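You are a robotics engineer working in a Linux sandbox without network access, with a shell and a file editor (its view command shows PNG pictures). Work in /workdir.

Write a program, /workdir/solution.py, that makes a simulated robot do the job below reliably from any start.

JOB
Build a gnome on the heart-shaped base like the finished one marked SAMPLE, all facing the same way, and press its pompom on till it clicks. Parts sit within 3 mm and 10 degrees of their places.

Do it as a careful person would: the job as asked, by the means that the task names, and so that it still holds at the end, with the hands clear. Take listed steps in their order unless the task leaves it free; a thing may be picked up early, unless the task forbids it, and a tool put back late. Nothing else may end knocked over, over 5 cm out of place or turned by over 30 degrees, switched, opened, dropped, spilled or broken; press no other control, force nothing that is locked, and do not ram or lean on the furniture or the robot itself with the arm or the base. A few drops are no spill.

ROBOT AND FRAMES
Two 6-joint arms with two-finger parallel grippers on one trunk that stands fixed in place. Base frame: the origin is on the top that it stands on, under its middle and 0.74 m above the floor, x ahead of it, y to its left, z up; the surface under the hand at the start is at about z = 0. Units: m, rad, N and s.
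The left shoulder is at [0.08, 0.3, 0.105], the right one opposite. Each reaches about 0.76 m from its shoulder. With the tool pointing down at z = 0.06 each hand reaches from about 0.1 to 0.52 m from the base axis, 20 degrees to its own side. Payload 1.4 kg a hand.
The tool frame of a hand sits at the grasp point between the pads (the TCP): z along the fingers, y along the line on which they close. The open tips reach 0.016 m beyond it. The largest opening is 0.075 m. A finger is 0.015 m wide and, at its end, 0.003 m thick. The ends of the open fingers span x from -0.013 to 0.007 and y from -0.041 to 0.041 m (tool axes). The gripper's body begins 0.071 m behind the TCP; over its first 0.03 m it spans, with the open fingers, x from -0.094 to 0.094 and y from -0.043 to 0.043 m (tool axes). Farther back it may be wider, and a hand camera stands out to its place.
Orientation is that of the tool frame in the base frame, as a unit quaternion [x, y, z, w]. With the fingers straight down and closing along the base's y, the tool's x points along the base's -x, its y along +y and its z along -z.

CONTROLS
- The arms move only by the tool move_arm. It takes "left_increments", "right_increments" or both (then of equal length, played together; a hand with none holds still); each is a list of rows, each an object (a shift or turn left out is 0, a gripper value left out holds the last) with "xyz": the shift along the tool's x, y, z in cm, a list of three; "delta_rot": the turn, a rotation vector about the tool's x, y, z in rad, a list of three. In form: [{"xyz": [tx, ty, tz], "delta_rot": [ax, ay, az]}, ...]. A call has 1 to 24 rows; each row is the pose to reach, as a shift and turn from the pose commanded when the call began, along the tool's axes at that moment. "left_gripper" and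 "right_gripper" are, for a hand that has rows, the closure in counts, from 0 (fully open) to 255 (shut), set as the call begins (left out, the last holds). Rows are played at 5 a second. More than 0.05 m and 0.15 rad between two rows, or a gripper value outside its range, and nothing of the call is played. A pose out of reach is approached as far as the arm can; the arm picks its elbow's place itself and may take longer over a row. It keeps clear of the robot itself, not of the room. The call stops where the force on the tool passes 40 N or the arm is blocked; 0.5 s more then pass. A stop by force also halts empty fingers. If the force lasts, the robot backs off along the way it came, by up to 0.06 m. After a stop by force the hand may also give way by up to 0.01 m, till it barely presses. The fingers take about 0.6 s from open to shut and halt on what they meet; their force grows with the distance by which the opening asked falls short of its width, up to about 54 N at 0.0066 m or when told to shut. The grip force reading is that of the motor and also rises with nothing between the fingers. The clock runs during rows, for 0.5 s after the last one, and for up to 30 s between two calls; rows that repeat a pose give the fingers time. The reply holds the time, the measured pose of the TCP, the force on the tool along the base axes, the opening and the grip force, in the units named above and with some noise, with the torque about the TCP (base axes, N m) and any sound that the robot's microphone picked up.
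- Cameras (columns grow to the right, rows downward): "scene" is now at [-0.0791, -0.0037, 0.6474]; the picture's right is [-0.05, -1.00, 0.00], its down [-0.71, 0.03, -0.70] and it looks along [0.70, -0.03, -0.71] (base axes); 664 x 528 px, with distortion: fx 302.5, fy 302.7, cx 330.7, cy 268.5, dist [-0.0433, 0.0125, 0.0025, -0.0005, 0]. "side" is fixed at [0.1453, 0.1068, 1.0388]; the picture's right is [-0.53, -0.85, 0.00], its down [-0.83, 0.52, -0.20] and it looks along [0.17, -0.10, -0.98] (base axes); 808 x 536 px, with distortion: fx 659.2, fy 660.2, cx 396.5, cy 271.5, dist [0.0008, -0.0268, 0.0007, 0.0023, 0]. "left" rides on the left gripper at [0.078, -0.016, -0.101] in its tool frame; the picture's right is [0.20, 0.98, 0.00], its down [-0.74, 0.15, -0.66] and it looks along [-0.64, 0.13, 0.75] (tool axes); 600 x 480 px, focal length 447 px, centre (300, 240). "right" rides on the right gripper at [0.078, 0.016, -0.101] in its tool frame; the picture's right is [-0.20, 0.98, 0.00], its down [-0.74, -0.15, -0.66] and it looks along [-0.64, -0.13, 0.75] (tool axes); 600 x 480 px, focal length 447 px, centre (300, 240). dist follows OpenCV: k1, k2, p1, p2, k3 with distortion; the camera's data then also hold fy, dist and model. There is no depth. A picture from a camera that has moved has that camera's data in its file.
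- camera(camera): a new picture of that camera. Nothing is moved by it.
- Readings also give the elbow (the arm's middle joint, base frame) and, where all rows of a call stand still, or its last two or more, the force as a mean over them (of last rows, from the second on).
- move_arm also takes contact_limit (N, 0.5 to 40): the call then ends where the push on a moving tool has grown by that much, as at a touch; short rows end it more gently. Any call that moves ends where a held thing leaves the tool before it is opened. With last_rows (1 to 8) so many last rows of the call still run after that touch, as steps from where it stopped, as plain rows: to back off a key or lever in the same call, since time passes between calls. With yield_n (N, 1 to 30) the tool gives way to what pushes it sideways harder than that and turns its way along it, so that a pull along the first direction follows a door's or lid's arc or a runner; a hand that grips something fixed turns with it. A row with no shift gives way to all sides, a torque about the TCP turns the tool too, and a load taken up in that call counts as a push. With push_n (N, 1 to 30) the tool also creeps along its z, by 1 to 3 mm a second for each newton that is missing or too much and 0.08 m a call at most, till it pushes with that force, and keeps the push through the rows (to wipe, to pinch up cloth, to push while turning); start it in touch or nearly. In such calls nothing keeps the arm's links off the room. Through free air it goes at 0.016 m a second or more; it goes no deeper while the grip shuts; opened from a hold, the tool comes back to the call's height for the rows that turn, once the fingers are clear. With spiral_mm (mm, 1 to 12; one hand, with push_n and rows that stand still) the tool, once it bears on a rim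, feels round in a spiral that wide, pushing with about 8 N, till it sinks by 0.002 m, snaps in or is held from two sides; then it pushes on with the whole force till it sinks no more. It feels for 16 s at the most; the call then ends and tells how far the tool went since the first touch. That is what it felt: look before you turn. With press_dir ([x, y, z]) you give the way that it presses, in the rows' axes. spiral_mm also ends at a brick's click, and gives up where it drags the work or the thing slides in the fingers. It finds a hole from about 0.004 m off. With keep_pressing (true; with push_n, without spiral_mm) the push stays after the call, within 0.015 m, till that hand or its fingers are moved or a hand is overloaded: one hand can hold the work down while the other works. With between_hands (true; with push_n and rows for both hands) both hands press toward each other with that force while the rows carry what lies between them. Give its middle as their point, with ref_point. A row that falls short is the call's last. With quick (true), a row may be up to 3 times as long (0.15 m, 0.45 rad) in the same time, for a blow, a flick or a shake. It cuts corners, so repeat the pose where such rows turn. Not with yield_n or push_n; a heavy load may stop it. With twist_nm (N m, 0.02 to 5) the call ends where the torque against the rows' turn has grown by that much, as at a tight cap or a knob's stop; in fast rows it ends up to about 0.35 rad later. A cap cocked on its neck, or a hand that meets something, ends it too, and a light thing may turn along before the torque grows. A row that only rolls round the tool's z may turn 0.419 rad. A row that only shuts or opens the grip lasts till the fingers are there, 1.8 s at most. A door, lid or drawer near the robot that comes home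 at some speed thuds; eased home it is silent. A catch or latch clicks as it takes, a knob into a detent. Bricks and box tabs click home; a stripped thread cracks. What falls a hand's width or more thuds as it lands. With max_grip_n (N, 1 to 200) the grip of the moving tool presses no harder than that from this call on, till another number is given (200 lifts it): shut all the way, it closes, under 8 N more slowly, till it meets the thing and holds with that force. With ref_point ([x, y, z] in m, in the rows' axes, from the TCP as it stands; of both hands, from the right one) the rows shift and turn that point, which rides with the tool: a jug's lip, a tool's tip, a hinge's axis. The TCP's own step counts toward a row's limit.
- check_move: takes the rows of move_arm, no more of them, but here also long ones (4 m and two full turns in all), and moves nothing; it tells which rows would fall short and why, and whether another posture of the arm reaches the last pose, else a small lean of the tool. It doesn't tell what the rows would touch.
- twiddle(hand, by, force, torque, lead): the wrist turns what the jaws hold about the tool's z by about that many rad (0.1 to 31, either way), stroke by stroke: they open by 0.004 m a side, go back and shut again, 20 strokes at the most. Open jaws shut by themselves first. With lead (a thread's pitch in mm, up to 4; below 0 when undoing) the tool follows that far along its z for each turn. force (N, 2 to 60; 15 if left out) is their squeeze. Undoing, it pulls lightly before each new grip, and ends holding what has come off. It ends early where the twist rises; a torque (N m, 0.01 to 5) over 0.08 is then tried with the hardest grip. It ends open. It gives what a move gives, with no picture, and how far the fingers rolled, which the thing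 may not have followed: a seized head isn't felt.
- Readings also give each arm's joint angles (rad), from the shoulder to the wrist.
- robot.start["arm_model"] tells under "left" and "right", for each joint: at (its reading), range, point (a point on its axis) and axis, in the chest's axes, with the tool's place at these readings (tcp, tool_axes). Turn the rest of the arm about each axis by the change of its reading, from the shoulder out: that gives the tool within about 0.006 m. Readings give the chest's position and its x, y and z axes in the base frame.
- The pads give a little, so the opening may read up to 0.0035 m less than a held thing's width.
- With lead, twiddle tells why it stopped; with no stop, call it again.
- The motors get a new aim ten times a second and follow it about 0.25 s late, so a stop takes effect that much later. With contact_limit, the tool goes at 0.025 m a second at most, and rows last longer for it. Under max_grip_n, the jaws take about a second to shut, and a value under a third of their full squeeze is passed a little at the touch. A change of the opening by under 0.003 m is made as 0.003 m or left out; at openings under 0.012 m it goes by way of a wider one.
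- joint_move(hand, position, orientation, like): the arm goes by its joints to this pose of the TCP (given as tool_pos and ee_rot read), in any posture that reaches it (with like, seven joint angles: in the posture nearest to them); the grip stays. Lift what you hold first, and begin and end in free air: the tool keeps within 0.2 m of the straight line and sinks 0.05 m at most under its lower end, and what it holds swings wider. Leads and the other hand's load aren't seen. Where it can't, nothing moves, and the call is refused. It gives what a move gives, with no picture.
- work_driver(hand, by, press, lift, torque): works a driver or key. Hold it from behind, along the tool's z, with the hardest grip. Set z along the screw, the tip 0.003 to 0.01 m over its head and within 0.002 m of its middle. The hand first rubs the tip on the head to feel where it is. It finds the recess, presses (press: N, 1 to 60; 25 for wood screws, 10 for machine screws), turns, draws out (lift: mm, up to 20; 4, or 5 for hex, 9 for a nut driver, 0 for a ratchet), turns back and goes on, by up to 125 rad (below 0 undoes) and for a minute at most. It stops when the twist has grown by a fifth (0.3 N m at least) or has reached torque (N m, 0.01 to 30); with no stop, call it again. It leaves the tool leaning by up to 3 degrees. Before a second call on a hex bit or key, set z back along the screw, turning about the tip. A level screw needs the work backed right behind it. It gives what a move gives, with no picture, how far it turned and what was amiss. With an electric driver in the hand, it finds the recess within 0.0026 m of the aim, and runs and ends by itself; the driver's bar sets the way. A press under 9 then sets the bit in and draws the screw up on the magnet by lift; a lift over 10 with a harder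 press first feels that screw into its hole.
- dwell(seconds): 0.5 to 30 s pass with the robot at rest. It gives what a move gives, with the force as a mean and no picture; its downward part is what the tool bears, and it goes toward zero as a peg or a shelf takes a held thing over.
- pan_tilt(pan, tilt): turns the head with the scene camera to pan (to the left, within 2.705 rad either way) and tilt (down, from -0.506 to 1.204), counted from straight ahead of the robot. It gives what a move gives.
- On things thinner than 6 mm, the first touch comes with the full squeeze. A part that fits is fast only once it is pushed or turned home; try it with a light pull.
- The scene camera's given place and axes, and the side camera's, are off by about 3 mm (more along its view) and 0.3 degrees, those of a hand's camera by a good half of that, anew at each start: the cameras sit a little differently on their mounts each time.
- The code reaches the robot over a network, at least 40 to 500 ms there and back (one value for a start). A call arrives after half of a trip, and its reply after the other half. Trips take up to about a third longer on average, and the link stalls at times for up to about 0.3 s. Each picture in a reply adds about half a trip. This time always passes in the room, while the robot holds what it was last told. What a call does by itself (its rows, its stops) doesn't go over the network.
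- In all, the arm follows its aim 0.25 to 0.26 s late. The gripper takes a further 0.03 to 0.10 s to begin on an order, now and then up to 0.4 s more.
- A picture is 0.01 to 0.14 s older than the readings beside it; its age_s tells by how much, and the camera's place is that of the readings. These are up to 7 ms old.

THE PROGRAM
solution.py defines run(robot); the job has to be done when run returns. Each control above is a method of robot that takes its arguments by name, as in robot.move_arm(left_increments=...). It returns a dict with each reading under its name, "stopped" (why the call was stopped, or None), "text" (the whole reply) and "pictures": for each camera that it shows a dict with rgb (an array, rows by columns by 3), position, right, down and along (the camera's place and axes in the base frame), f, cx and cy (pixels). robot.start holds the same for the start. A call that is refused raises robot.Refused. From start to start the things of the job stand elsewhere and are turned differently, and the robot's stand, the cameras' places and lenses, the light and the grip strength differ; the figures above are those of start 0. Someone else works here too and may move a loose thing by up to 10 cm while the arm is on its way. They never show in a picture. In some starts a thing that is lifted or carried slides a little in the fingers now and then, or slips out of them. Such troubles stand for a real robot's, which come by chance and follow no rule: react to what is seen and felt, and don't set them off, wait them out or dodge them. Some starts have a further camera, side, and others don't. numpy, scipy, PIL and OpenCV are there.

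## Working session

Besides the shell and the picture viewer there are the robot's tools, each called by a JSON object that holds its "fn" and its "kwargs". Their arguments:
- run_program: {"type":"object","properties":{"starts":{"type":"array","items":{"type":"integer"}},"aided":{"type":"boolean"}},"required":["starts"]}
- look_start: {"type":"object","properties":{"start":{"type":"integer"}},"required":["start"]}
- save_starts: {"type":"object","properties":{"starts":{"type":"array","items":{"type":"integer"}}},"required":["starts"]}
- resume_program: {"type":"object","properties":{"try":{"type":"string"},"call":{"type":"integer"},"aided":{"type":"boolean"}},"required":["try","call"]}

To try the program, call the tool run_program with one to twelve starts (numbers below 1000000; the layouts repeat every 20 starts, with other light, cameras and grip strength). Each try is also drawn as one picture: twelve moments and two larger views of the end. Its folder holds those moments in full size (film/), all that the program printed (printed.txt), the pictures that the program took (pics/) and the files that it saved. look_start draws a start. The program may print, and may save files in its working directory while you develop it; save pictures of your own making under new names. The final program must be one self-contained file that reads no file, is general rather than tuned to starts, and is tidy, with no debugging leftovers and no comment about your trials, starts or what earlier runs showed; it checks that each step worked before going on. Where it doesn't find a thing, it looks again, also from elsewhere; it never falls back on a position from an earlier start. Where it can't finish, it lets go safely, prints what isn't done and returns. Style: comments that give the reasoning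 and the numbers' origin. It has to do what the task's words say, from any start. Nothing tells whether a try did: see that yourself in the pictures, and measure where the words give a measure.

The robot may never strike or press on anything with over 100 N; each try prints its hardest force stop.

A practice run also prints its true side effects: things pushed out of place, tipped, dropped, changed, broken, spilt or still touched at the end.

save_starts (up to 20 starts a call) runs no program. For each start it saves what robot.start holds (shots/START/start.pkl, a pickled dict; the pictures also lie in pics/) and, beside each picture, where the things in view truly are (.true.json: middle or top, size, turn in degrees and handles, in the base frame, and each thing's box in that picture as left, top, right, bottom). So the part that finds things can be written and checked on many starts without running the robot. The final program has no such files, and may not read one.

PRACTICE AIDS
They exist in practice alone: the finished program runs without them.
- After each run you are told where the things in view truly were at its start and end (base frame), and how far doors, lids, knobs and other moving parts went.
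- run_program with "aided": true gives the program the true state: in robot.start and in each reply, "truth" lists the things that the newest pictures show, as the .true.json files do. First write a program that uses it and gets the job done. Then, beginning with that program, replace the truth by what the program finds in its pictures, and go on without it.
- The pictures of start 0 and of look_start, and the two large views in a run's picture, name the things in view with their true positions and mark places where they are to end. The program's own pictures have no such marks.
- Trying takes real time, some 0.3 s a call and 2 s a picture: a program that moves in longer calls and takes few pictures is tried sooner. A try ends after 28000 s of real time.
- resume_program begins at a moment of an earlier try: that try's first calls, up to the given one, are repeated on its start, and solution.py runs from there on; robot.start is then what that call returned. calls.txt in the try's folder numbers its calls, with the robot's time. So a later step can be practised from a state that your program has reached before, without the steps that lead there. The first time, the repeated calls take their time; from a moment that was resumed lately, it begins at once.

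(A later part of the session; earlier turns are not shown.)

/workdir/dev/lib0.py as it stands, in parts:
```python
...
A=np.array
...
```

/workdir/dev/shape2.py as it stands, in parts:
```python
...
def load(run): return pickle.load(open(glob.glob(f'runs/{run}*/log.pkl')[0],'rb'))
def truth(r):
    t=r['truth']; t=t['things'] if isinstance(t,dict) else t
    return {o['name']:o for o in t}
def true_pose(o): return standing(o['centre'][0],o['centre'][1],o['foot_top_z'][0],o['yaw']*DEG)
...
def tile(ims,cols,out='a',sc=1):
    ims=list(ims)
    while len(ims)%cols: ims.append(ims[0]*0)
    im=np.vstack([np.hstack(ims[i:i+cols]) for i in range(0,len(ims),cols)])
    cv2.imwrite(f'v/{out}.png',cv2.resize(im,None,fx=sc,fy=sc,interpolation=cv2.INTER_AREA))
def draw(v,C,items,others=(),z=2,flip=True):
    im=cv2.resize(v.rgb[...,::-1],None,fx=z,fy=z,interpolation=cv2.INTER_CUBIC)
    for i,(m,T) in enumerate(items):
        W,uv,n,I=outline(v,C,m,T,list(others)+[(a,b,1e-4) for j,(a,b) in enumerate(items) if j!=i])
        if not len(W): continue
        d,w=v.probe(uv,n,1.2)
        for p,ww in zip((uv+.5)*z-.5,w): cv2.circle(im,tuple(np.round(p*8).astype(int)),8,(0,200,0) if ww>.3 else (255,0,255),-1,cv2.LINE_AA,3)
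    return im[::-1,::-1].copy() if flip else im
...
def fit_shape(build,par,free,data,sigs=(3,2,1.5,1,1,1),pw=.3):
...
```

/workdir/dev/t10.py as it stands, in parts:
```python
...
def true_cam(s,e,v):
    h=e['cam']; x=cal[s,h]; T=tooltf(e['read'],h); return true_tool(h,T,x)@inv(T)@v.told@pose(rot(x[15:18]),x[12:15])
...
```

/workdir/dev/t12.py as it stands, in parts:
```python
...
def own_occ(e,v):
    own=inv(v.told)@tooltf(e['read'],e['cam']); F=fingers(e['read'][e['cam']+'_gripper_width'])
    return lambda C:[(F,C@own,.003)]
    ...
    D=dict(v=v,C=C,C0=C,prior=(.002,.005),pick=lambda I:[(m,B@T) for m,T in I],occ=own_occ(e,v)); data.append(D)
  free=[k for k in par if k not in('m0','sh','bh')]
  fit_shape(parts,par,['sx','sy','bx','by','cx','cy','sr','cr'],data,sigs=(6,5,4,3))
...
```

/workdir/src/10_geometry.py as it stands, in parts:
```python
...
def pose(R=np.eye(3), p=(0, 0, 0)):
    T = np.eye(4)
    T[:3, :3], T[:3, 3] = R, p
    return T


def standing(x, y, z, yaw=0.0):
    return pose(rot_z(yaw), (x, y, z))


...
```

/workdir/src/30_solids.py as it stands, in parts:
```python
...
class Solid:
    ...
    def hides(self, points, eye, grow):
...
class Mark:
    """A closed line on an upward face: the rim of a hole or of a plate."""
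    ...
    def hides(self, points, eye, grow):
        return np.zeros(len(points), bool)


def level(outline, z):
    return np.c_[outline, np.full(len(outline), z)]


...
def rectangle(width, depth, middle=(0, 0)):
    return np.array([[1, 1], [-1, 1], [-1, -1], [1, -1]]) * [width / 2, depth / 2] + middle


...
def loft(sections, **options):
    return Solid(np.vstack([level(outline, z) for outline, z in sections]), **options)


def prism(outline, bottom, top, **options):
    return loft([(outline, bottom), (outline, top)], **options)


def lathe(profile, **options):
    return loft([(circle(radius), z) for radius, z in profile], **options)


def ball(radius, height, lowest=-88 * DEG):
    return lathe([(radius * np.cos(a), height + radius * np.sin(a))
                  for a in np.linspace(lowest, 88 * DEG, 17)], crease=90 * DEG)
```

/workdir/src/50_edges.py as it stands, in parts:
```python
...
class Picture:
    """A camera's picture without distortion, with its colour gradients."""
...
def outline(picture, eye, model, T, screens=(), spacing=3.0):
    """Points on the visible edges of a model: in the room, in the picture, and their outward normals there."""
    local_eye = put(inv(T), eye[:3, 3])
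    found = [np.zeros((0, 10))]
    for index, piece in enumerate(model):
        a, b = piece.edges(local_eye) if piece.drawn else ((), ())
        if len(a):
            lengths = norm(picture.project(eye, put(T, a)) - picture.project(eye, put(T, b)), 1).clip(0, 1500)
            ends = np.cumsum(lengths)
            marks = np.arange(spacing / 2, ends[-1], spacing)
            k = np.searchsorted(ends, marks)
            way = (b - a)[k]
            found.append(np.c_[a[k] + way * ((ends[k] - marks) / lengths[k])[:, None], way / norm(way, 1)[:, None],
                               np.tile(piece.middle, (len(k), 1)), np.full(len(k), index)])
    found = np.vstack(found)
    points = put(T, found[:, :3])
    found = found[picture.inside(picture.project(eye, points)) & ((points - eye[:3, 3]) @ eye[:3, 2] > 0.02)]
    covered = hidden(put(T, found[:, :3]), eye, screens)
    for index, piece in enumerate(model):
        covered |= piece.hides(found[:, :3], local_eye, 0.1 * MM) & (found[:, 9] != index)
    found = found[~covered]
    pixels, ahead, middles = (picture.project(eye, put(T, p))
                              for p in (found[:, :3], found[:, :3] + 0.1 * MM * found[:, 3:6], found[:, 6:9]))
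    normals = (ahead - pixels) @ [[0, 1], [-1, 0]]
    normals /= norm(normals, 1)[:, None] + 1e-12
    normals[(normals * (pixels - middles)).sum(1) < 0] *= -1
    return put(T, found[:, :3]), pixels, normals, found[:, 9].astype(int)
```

View /workdir/v/a.png

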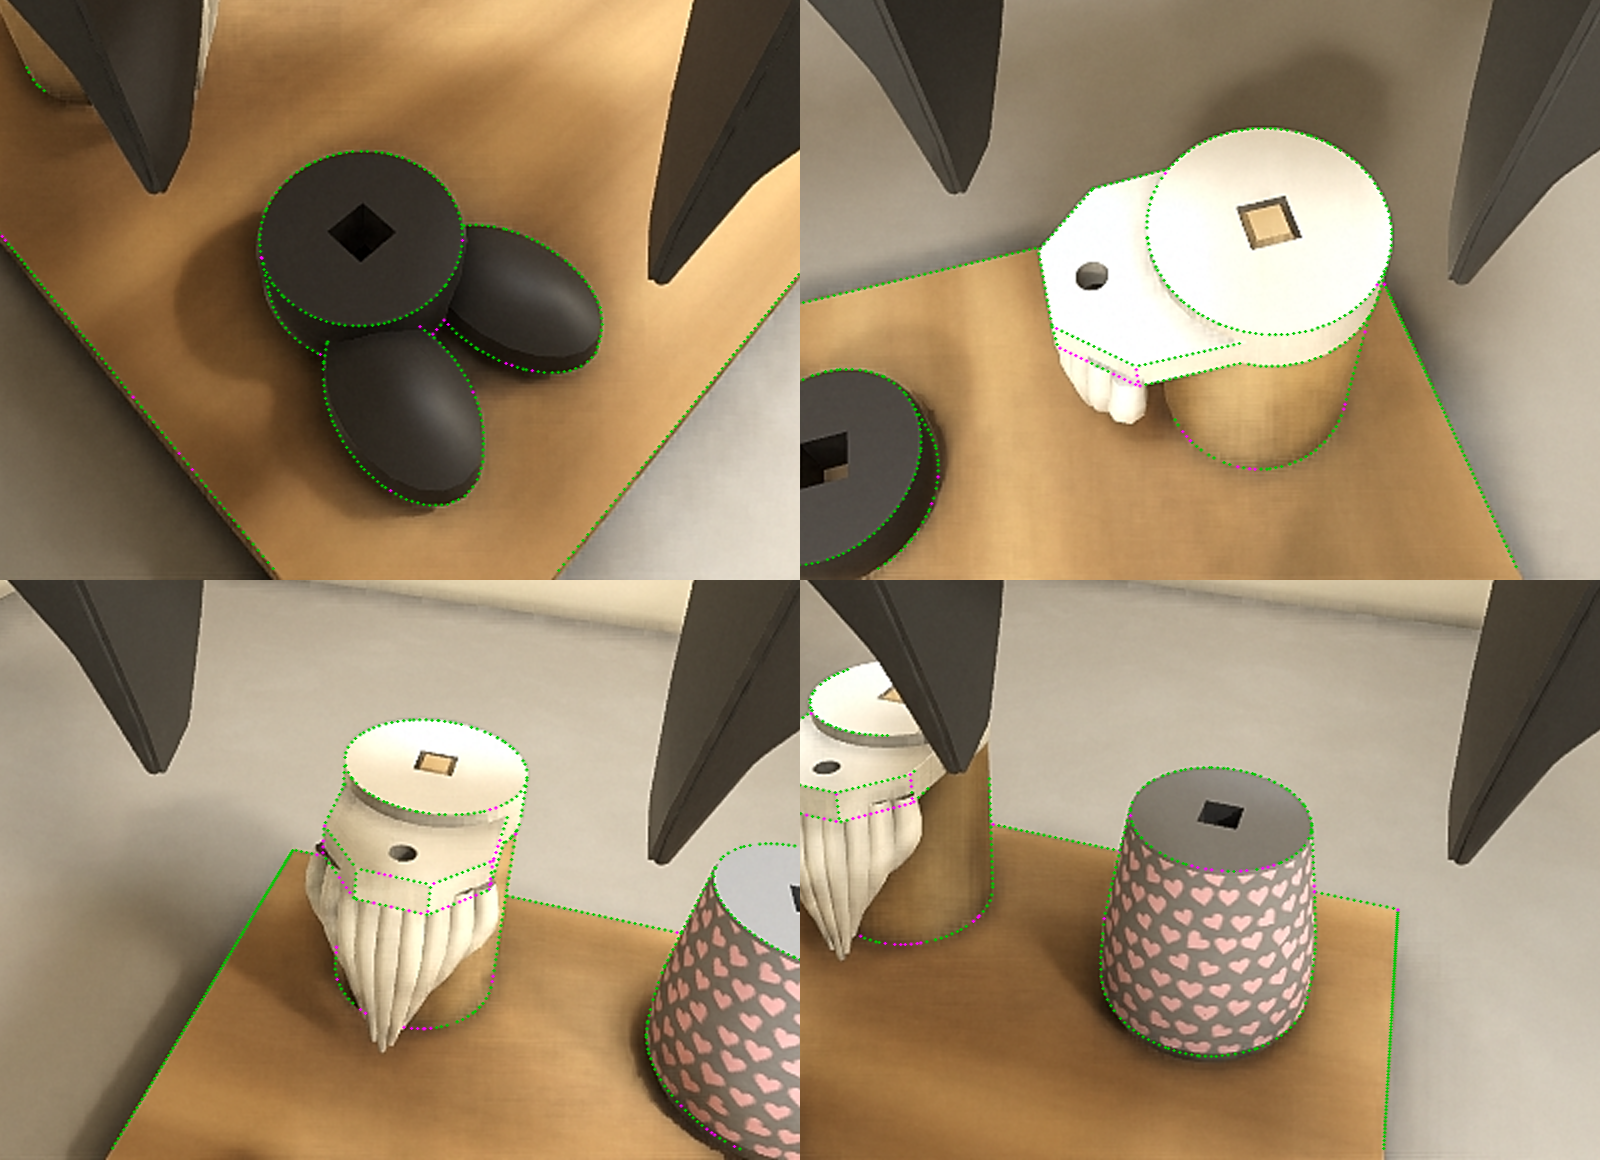

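```bash
cd /workdir; python3 - <<'E'
import re
f='src/50_edges.py'; s=open(f).read()
s=s.replace("""    for index, piece in enumerate(model):
        covered |= piece.hides(found[:, :3], local_eye, 0.1 * MM) & (found[:, 9] != index)
""","""    # Seams between solids are no edges; marks lie on a solid and are lifted clear of it for this test.
    is_mark = np.array([isinstance(piece, Mark) for piece in model])[found[:, 9].astype(int)]
    lifted = found[:, :3] + np.outer(is_mark, 0.3 * MM * UP)
    for index, piece in enumerate(model):
        covered |= piece.hides(lifted, local_eye, 0.1 * MM) & (found[:, 9] != index)
""")
open(f,'w').write(s)
E
sed -i "s/^  free=\[k for k in par if k not in('m0','sh','bh')\]/  free=[k for k in par if k not in('m0','sh','bh','z3')]/" dev/t12.py; python3 dev/t12.py | tail -2
cat > dev/t13.py <<'E'
NOFIT=1
exec(open('dev/t12.py').read())
HALF=A([[0.0,40.26],[0.49,42.13],[4.94,49.43],[12.33,59.67],[22.93,69.89],[36.2,76.81],[50.48,78.42],[63.85,74.04],[74.96,64.73],[82.49,51.57],[85.0,36.19],[82.33,20.44],[74.97,5.26],[63.85,-9.07],[50.36,-22.74],[36.15,-35.95],[22.94,-48.65],[12.16,-60.29],[4.59,-69.75],[0,-75.7]])
def hatm(p): return [lathe([(p['h0'],0),(p['h1'],3),(p['h2'],7),(p['h3'],13),(p['h4'],p['hh'])],crease=40*DEG),lathe([(p['pr'],p['hh']),(p['pr'],p['pt']-p['pc']),(p['pr']-p['pd'],p['pt'])],crease=3)]
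def stakem(p):
    H=np.c_[HALF[:,0]*p['kw']/170,(HALF[:,1]-78.42)*p['kh']/154.1+p['kt']]
    return [Solid([[s*x,y,z] for x,z in H for y in(-p['kd']/2,p['kd']/2)],crease=50*DEG) for s in(1,-1)]+[loft([(rectangle(p['sw']-2*p['cw'],p['sd']-2*p['cd']),0),(rectangle(p['sw'],p['sd']),p['cz']),(rectangle(p['sw'],p['sd']),p['kt']-p['kh']+12)])]
def nosem(p): return [ball(p['nr'],p['nz']),lathe([(p['gr']-p['gd'],0),(p['gr'],p['gc']),(p['gr'],p['nz']-5)],crease=3)]
def pomm(p): return [ball(p['mr'],p['mz'],-np.arcsin(min(p['mz']/p['mr'],.999)))]
P=lambda x,y,z,a=0:standing(x*MM,y*MM,z*MM,a*DEG)
def parts2(p): return [([Mark(level(rectangle(190,200),28))],pose()),(hatm(p),P(p['hx'],p['hy'],28)),(stakem(p),P(p['kx'],p['ky'],3)),(pomm(p),P(p['mx'],p['my'],28)),([prism(rectangle(190,200),0,27.8,drawn=False)],pose())]
par=dict(h0=21,h1=23,h2=23.5,h3=22.5,h4=6,hh=84,pr=2.5,pt=94,pc=1,pd=.7,hx=55,hy=55,kw=54,kh=49,kt=102,kd=5,sw=11,sd=3.5,cw=1,cd=.5,cz=2,kx=-45,ky=75,mr=12.5,mz=11.5,mx=-20,my=-45,nr=9.5,nz=15.8,gr=2.25,gd=.5,gc=1)
if 'NOFIT2' not in globals():
  data=[]
  for e in load('002'):
    if e['cam']!='right' or e['tag'] not in('gnome hat','heart stake','pink pompom'): continue
    B=true_pose(truth(e)['hat board']); v=Picture(e['pic']); C=true_cam('3',e,v)
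    D=dict(v=v,C=C,C0=C,prior=(.001,.004),pick=lambda I:[(m,B@T) for m,T in I],occ=own_occ(e,v)); data.append(D)
  fit_shape(parts2,par,['hx','hy','kx','ky','mx','my'],data,sigs=(6,5,4,3))
  fit_shape(parts2,par,[k for k in par if k[0] not in 'ngc'],data,sigs=(4,3,3,2,2,1.5,1.5,1,1,1))
  pickle.dump(par,open('dev/par_right.pkl','wb'))
  I=parts2(par)
  tile([draw(D['v'],D['C'],D['pick'](I),D['occ'](D['C']))[380:,x:x+800] for D,x in ((data[0],0),(data[1],400))],2)
E
python3 dev/t13.py
```

```text
[0.82  0.315] {'sr': 20.08, 'hs': 9.67, 'ta': 10.48, 'tw': 12.42, 'tl': 19.64, 'tx': 15.51, 'ty': -26.94, 'k0': 9.5, 'z1': 5.62, 'k2': 9.73, 'k3': 7.2, 'sx': -45.07, 'sy': -34.88, 'br0': 22.53, 'br1': 27.63, 'br2': 27.83, 'br3': 27.51, 'br4': 25.75, 'br5': 23.0, 'br6': 22.03, 'hb': 9.58, 'bx': 45.13, 'by': 50.34, 'cr': 22.56, 'ch': 12.07, 'hc': 9.64, 'l0': 20.11, 'l1': 19.14, 'm1': -29.64, 'l2': 7.97, 'm2': -42.11, 'lb': 0.51, 'lt': 8.35, 'nr': 2.98, 'ny': -33.55, 'cx': -45.02, 'cy': 60.38, 'sth': 69.02, 'nb': 3.5, 'str': 21.91}
weak {'ta': 0.28, 'z1': 0.26, 'k3': 1.83, 'br5': 1.83}
[0.826 0.814] {'hx': 54.22, 'hy': 55.88, 'kx': -44.67, 'ky': 75.9, 'mx': -20.14, 'my': -41.98}
weak {}
[0.778 0.404] {'h0': 22.76, 'h1': 23.47, 'h2': 23.2, 'h3': 22.23, 'h4': 6.16, 'hh': 84.14, 'pr': 2.8, 'pt': 93.85, 'pc': 1.01, 'pd': 1.04, 'hx': 55.45, 'hy': 56.5, 'kw': 54.26, 'kh': 47.81, 'kt': 101.71, 'kd': 4.66, 'sw': 12.3, 'sd': 2.14, 'kx': -44.56, 'ky': 75.69, 'mr': 12.46, 'mz': 11.51, 'mx': -20.2, 'my': -41.97}
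weak {'pt': 0.88, 'pc': 1.01, 'pd': 1.35, 'kt': 0.33, 'sd': 0.46, 'ky': 0.39, 'mz': 0.61, 'my': 0.34}
```

View /workdir/v/a.png

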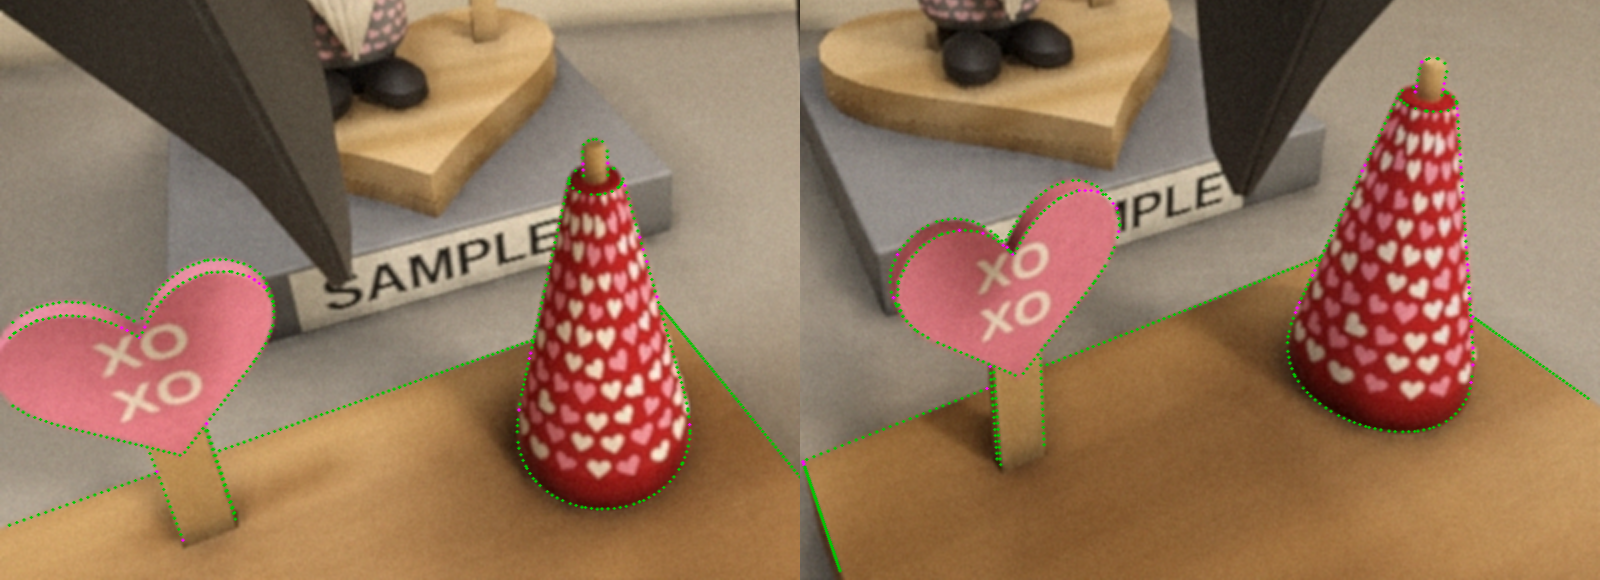

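```bash
cd /workdir; ls; ls src dev runs; cat src/10_geometry.py src/20_kinematics.py
```

```text
dev
pics
runs
shots
solution.py
src
start0
v
dev:
cal.pkl
cams.pkl
crop.py
e1.py
e2.py
e3.py
e4.py
kin0.py
lib0.py
mont.py
par_left.pkl
par_right.pkl
reach.py
shape.py
shape2.py
sheet.py
t1.py
t10.py
t11.py
t12.py
t13.py
t2.py
t3.py
t4.py
t5.py
t6.py
t7.py
t8.py
t9.py
tab.py
vis0.py

runs:
002_start3
003_start3
003_start8
004_start3
004_start8
005_start3
005_start8

src:
10_geometry.py
20_kinematics.py
30_solids.py
50_edges.py
import cv2
import numpy as np
from scipy.spatial import ConvexHull
from scipy.spatial.transform import Rotation

MM = 0.001
DEG = np.pi / 180
UP = np.array([0.0, 0.0, 1.0])


# ---------------------------------------------------------------- poses
# A pose is a 4 x 4 matrix. A twist is a shift of its origin and a turn about
# that origin, six numbers along the axes of the frame that the pose is given in.

def rot(v):
    return cv2.Rodrigues(np.array(v, float))[0]


def turn_of(R):
    return Rotation.from_matrix(R).as_rotvec()


def rot_x(a):
    c, s = np.cos(a), np.sin(a)
    return np.array([[1, 0, 0], [0, c, -s], [0, s, c]])


def rot_y(a):
    c, s = np.cos(a), np.sin(a)
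    return np.array([[c, 0, s], [0, 1, 0], [-s, 0, c]])


def rot_z(a):
    c, s = np.cos(a), np.sin(a)
    return np.array([[c, -s, 0], [s, c, 0], [0, 0, 1]])


def pose(R=np.eye(3), p=(0, 0, 0)):
    T = np.eye(4)
    T[:3, :3], T[:3, 3] = R, p
    return T


def standing(x, y, z, yaw=0.0):
    return pose(rot_z(yaw), (x, y, z))


def inv(T):
    return pose(T[:3, :3].T, -T[:3, :3].T @ T[:3, 3])


def put(T, points):
    return np.asarray(points) @ T[:3, :3].T + T[:3, 3]


def shifted(T, shift):
    return pose(T[:3, :3], T[:3, 3] + shift)


def nudged(T, twist):
    return pose(rot(twist[3:]) @ T[:3, :3], T[:3, 3] + twist[:3])


def twist_to(T, start):
    return np.r_[T[:3, 3] - start[:3, 3], turn_of(T[:3, :3] @ start[:3, :3].T)]


def carry(arm):
    """Matrix that takes a twist to a point lying `arm` from its origin."""
    M = np.eye(6)
    M[:3, 3:] = np.cross(np.eye(3), arm).T
    return M


def both(R):
    return np.kron(np.eye(2), R)


def yaw_of(T):
    return np.arctan2(T[1, 0] - T[0, 1], T[0, 0] + T[1, 1])


def tilt_of(T):
    return np.arccos(np.clip(T[2, 2], -1, 1))


def wrap(a, period=2 * np.pi):
    return (a + period / 2) % period - period / 2


def norm(v, axis=None):
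    return np.linalg.norm(v, axis=axis)


def unit(v):
    return v / (norm(v) + 1e-12)


# ---------------------------------------------------------------- arm kinematics
# Lengths and ranges are those of the robot's arm_model, read with the upper
# arm upright and the tool pointing down. Its third joint is a dummy and left out.

SIDE = {"left": 1, "right": -1}
OTHER = {"left": "right", "right": "left"}
JOINT_MIN = np.array([-2.583, -1.535, 0.035, -1.535, 0.035, -2.059])
JOINT_MAX = np.array([3.019, 2.059, 3.054, 1.535, 3.106, 2.059])
SHOULDER = np.array([0.02, 0, 0.105])
UPPER_ARM = 0.264
FOREARM = np.array([0.245, 0, 0.06])
WRIST_DROP = 0.074
WRIST_TO_TCP = np.array([0.044, 0, 0.1663])
TOOL_DOWN = np.diag([-1.0, 1, -1])


def arm_foot(hand):
    return np.array([0.06, 0.3 * SIDE[hand], 0])


def attitude(azimuth, pitch):
    """Tool axes with the jaws closing level, the fingers leaning out of the vertical by `pitch`."""
    return rot_z(azimuth) @ rot_y(-pitch) @ TOOL_DOWN


def linkage(hand, q):
    """Tool pose, and a point on and the direction of each joint's axis."""
    s = SIDE[hand]
    plane = rot_z(-s * q[0])
    fore = q[1] + q[2] - np.pi / 2
    link = plane @ rot_y(fore + q[3] - np.pi / 2)
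    shoulder = arm_foot(hand) + plane @ SHOULDER
    elbow = shoulder + plane @ rot_y(q[1])[:, 2] * UPPER_ARM
    wrist = elbow + plane @ rot_y(fore) @ FOREARM
    centre = wrist - link[:, 2] * WRIST_DROP
    flange = link @ rot_x(s * (q[4] - np.pi / 2))
    R = flange @ rot_z(s * q[5]) @ TOOL_DOWN
    points = np.array([arm_foot(hand), shoulder, elbow, wrist, centre, centre])
    axes = np.array([-s * UP, plane[:, 1], plane[:, 1], plane[:, 1], s * link[:, 0], s * flange[:, 2]])
    return pose(R, centre + R @ WRIST_TO_TCP), points, axes


def forward(hand, q):
    return linkage(hand, q)[0]


def jacobian(hand, q):
    T, points, axes = linkage(hand, q)
    return np.vstack([np.cross(axes, T[:3, 3] - points).T, axes.T])


def inverse(hand, T, margin=None):
    """Elbow-up joint angles; with a margin, None unless all of them keep it to their limits."""
    s = SIDE[hand]
    centre = T[:3, 3] - T[:3, :3] @ WRIST_TO_TCP - arm_foot(hand)
    azimuth = np.arctan2(centre[1], centre[0])
    M = rot_z(-azimuth) @ T[:3, :3] @ TOOL_DOWN
    pitch = np.arctan2(M[0, 2], M[2, 2])
    side, roll = -np.arcsin(np.clip(M[1, 2], -1, 1)), np.arctan2(M[1, 0], M[1, 1])
    x = np.hypot(centre[0], centre[1]) - SHOULDER[0] + WRIST_DROP * np.sin(pitch)
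    z = centre[2] - SHOULDER[2] + WRIST_DROP * np.cos(pitch)
    reach, length = np.hypot(x, z), norm(FOREARM)
    # A nearly stretched elbow turns much for a small step of the tool.
    if margin is not None and not 0.12 < reach < UPPER_ARM + length - 0.003 - 0.1 * margin:
        return None
    cosine = (UPPER_ARM ** 2 + reach ** 2 - length ** 2) / (2 * UPPER_ARM * reach)
    upper = np.arctan2(x, z) - np.arccos(np.clip(cosine, -1, 1))
    fore = (np.arctan2(x - UPPER_ARM * np.sin(upper), z - UPPER_ARM * np.cos(upper))
            - np.arctan2(FOREARM[0], FOREARM[2]))
    q = np.array([-s * azimuth, upper, fore - upper + np.pi / 2, pitch - fore + np.pi / 2,
                  s * side + np.pi / 2, s * roll])
    if margin is not None and (np.any(q < JOINT_MIN + margin) or np.any(q > JOINT_MAX - margin)):
        return None
    return q


def weight_levers(hand, q):
    """Lever of the weight that hangs beyond each joint; the links bend in proportion to it."""
    T, points, axes = linkage(hand, q)
    masses = np.array([points[2], points[3], points[4] + 0.06 * T[:3, 2]])
    levers = np.zeros(6)
    for joint, first in ((1, 0), (2, 1), (3, 2), (4, 2)):
        levers[joint] = -axes[joint] @ np.cross(masses[first:].mean(0) - points[joint], UP)
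    return levers
```

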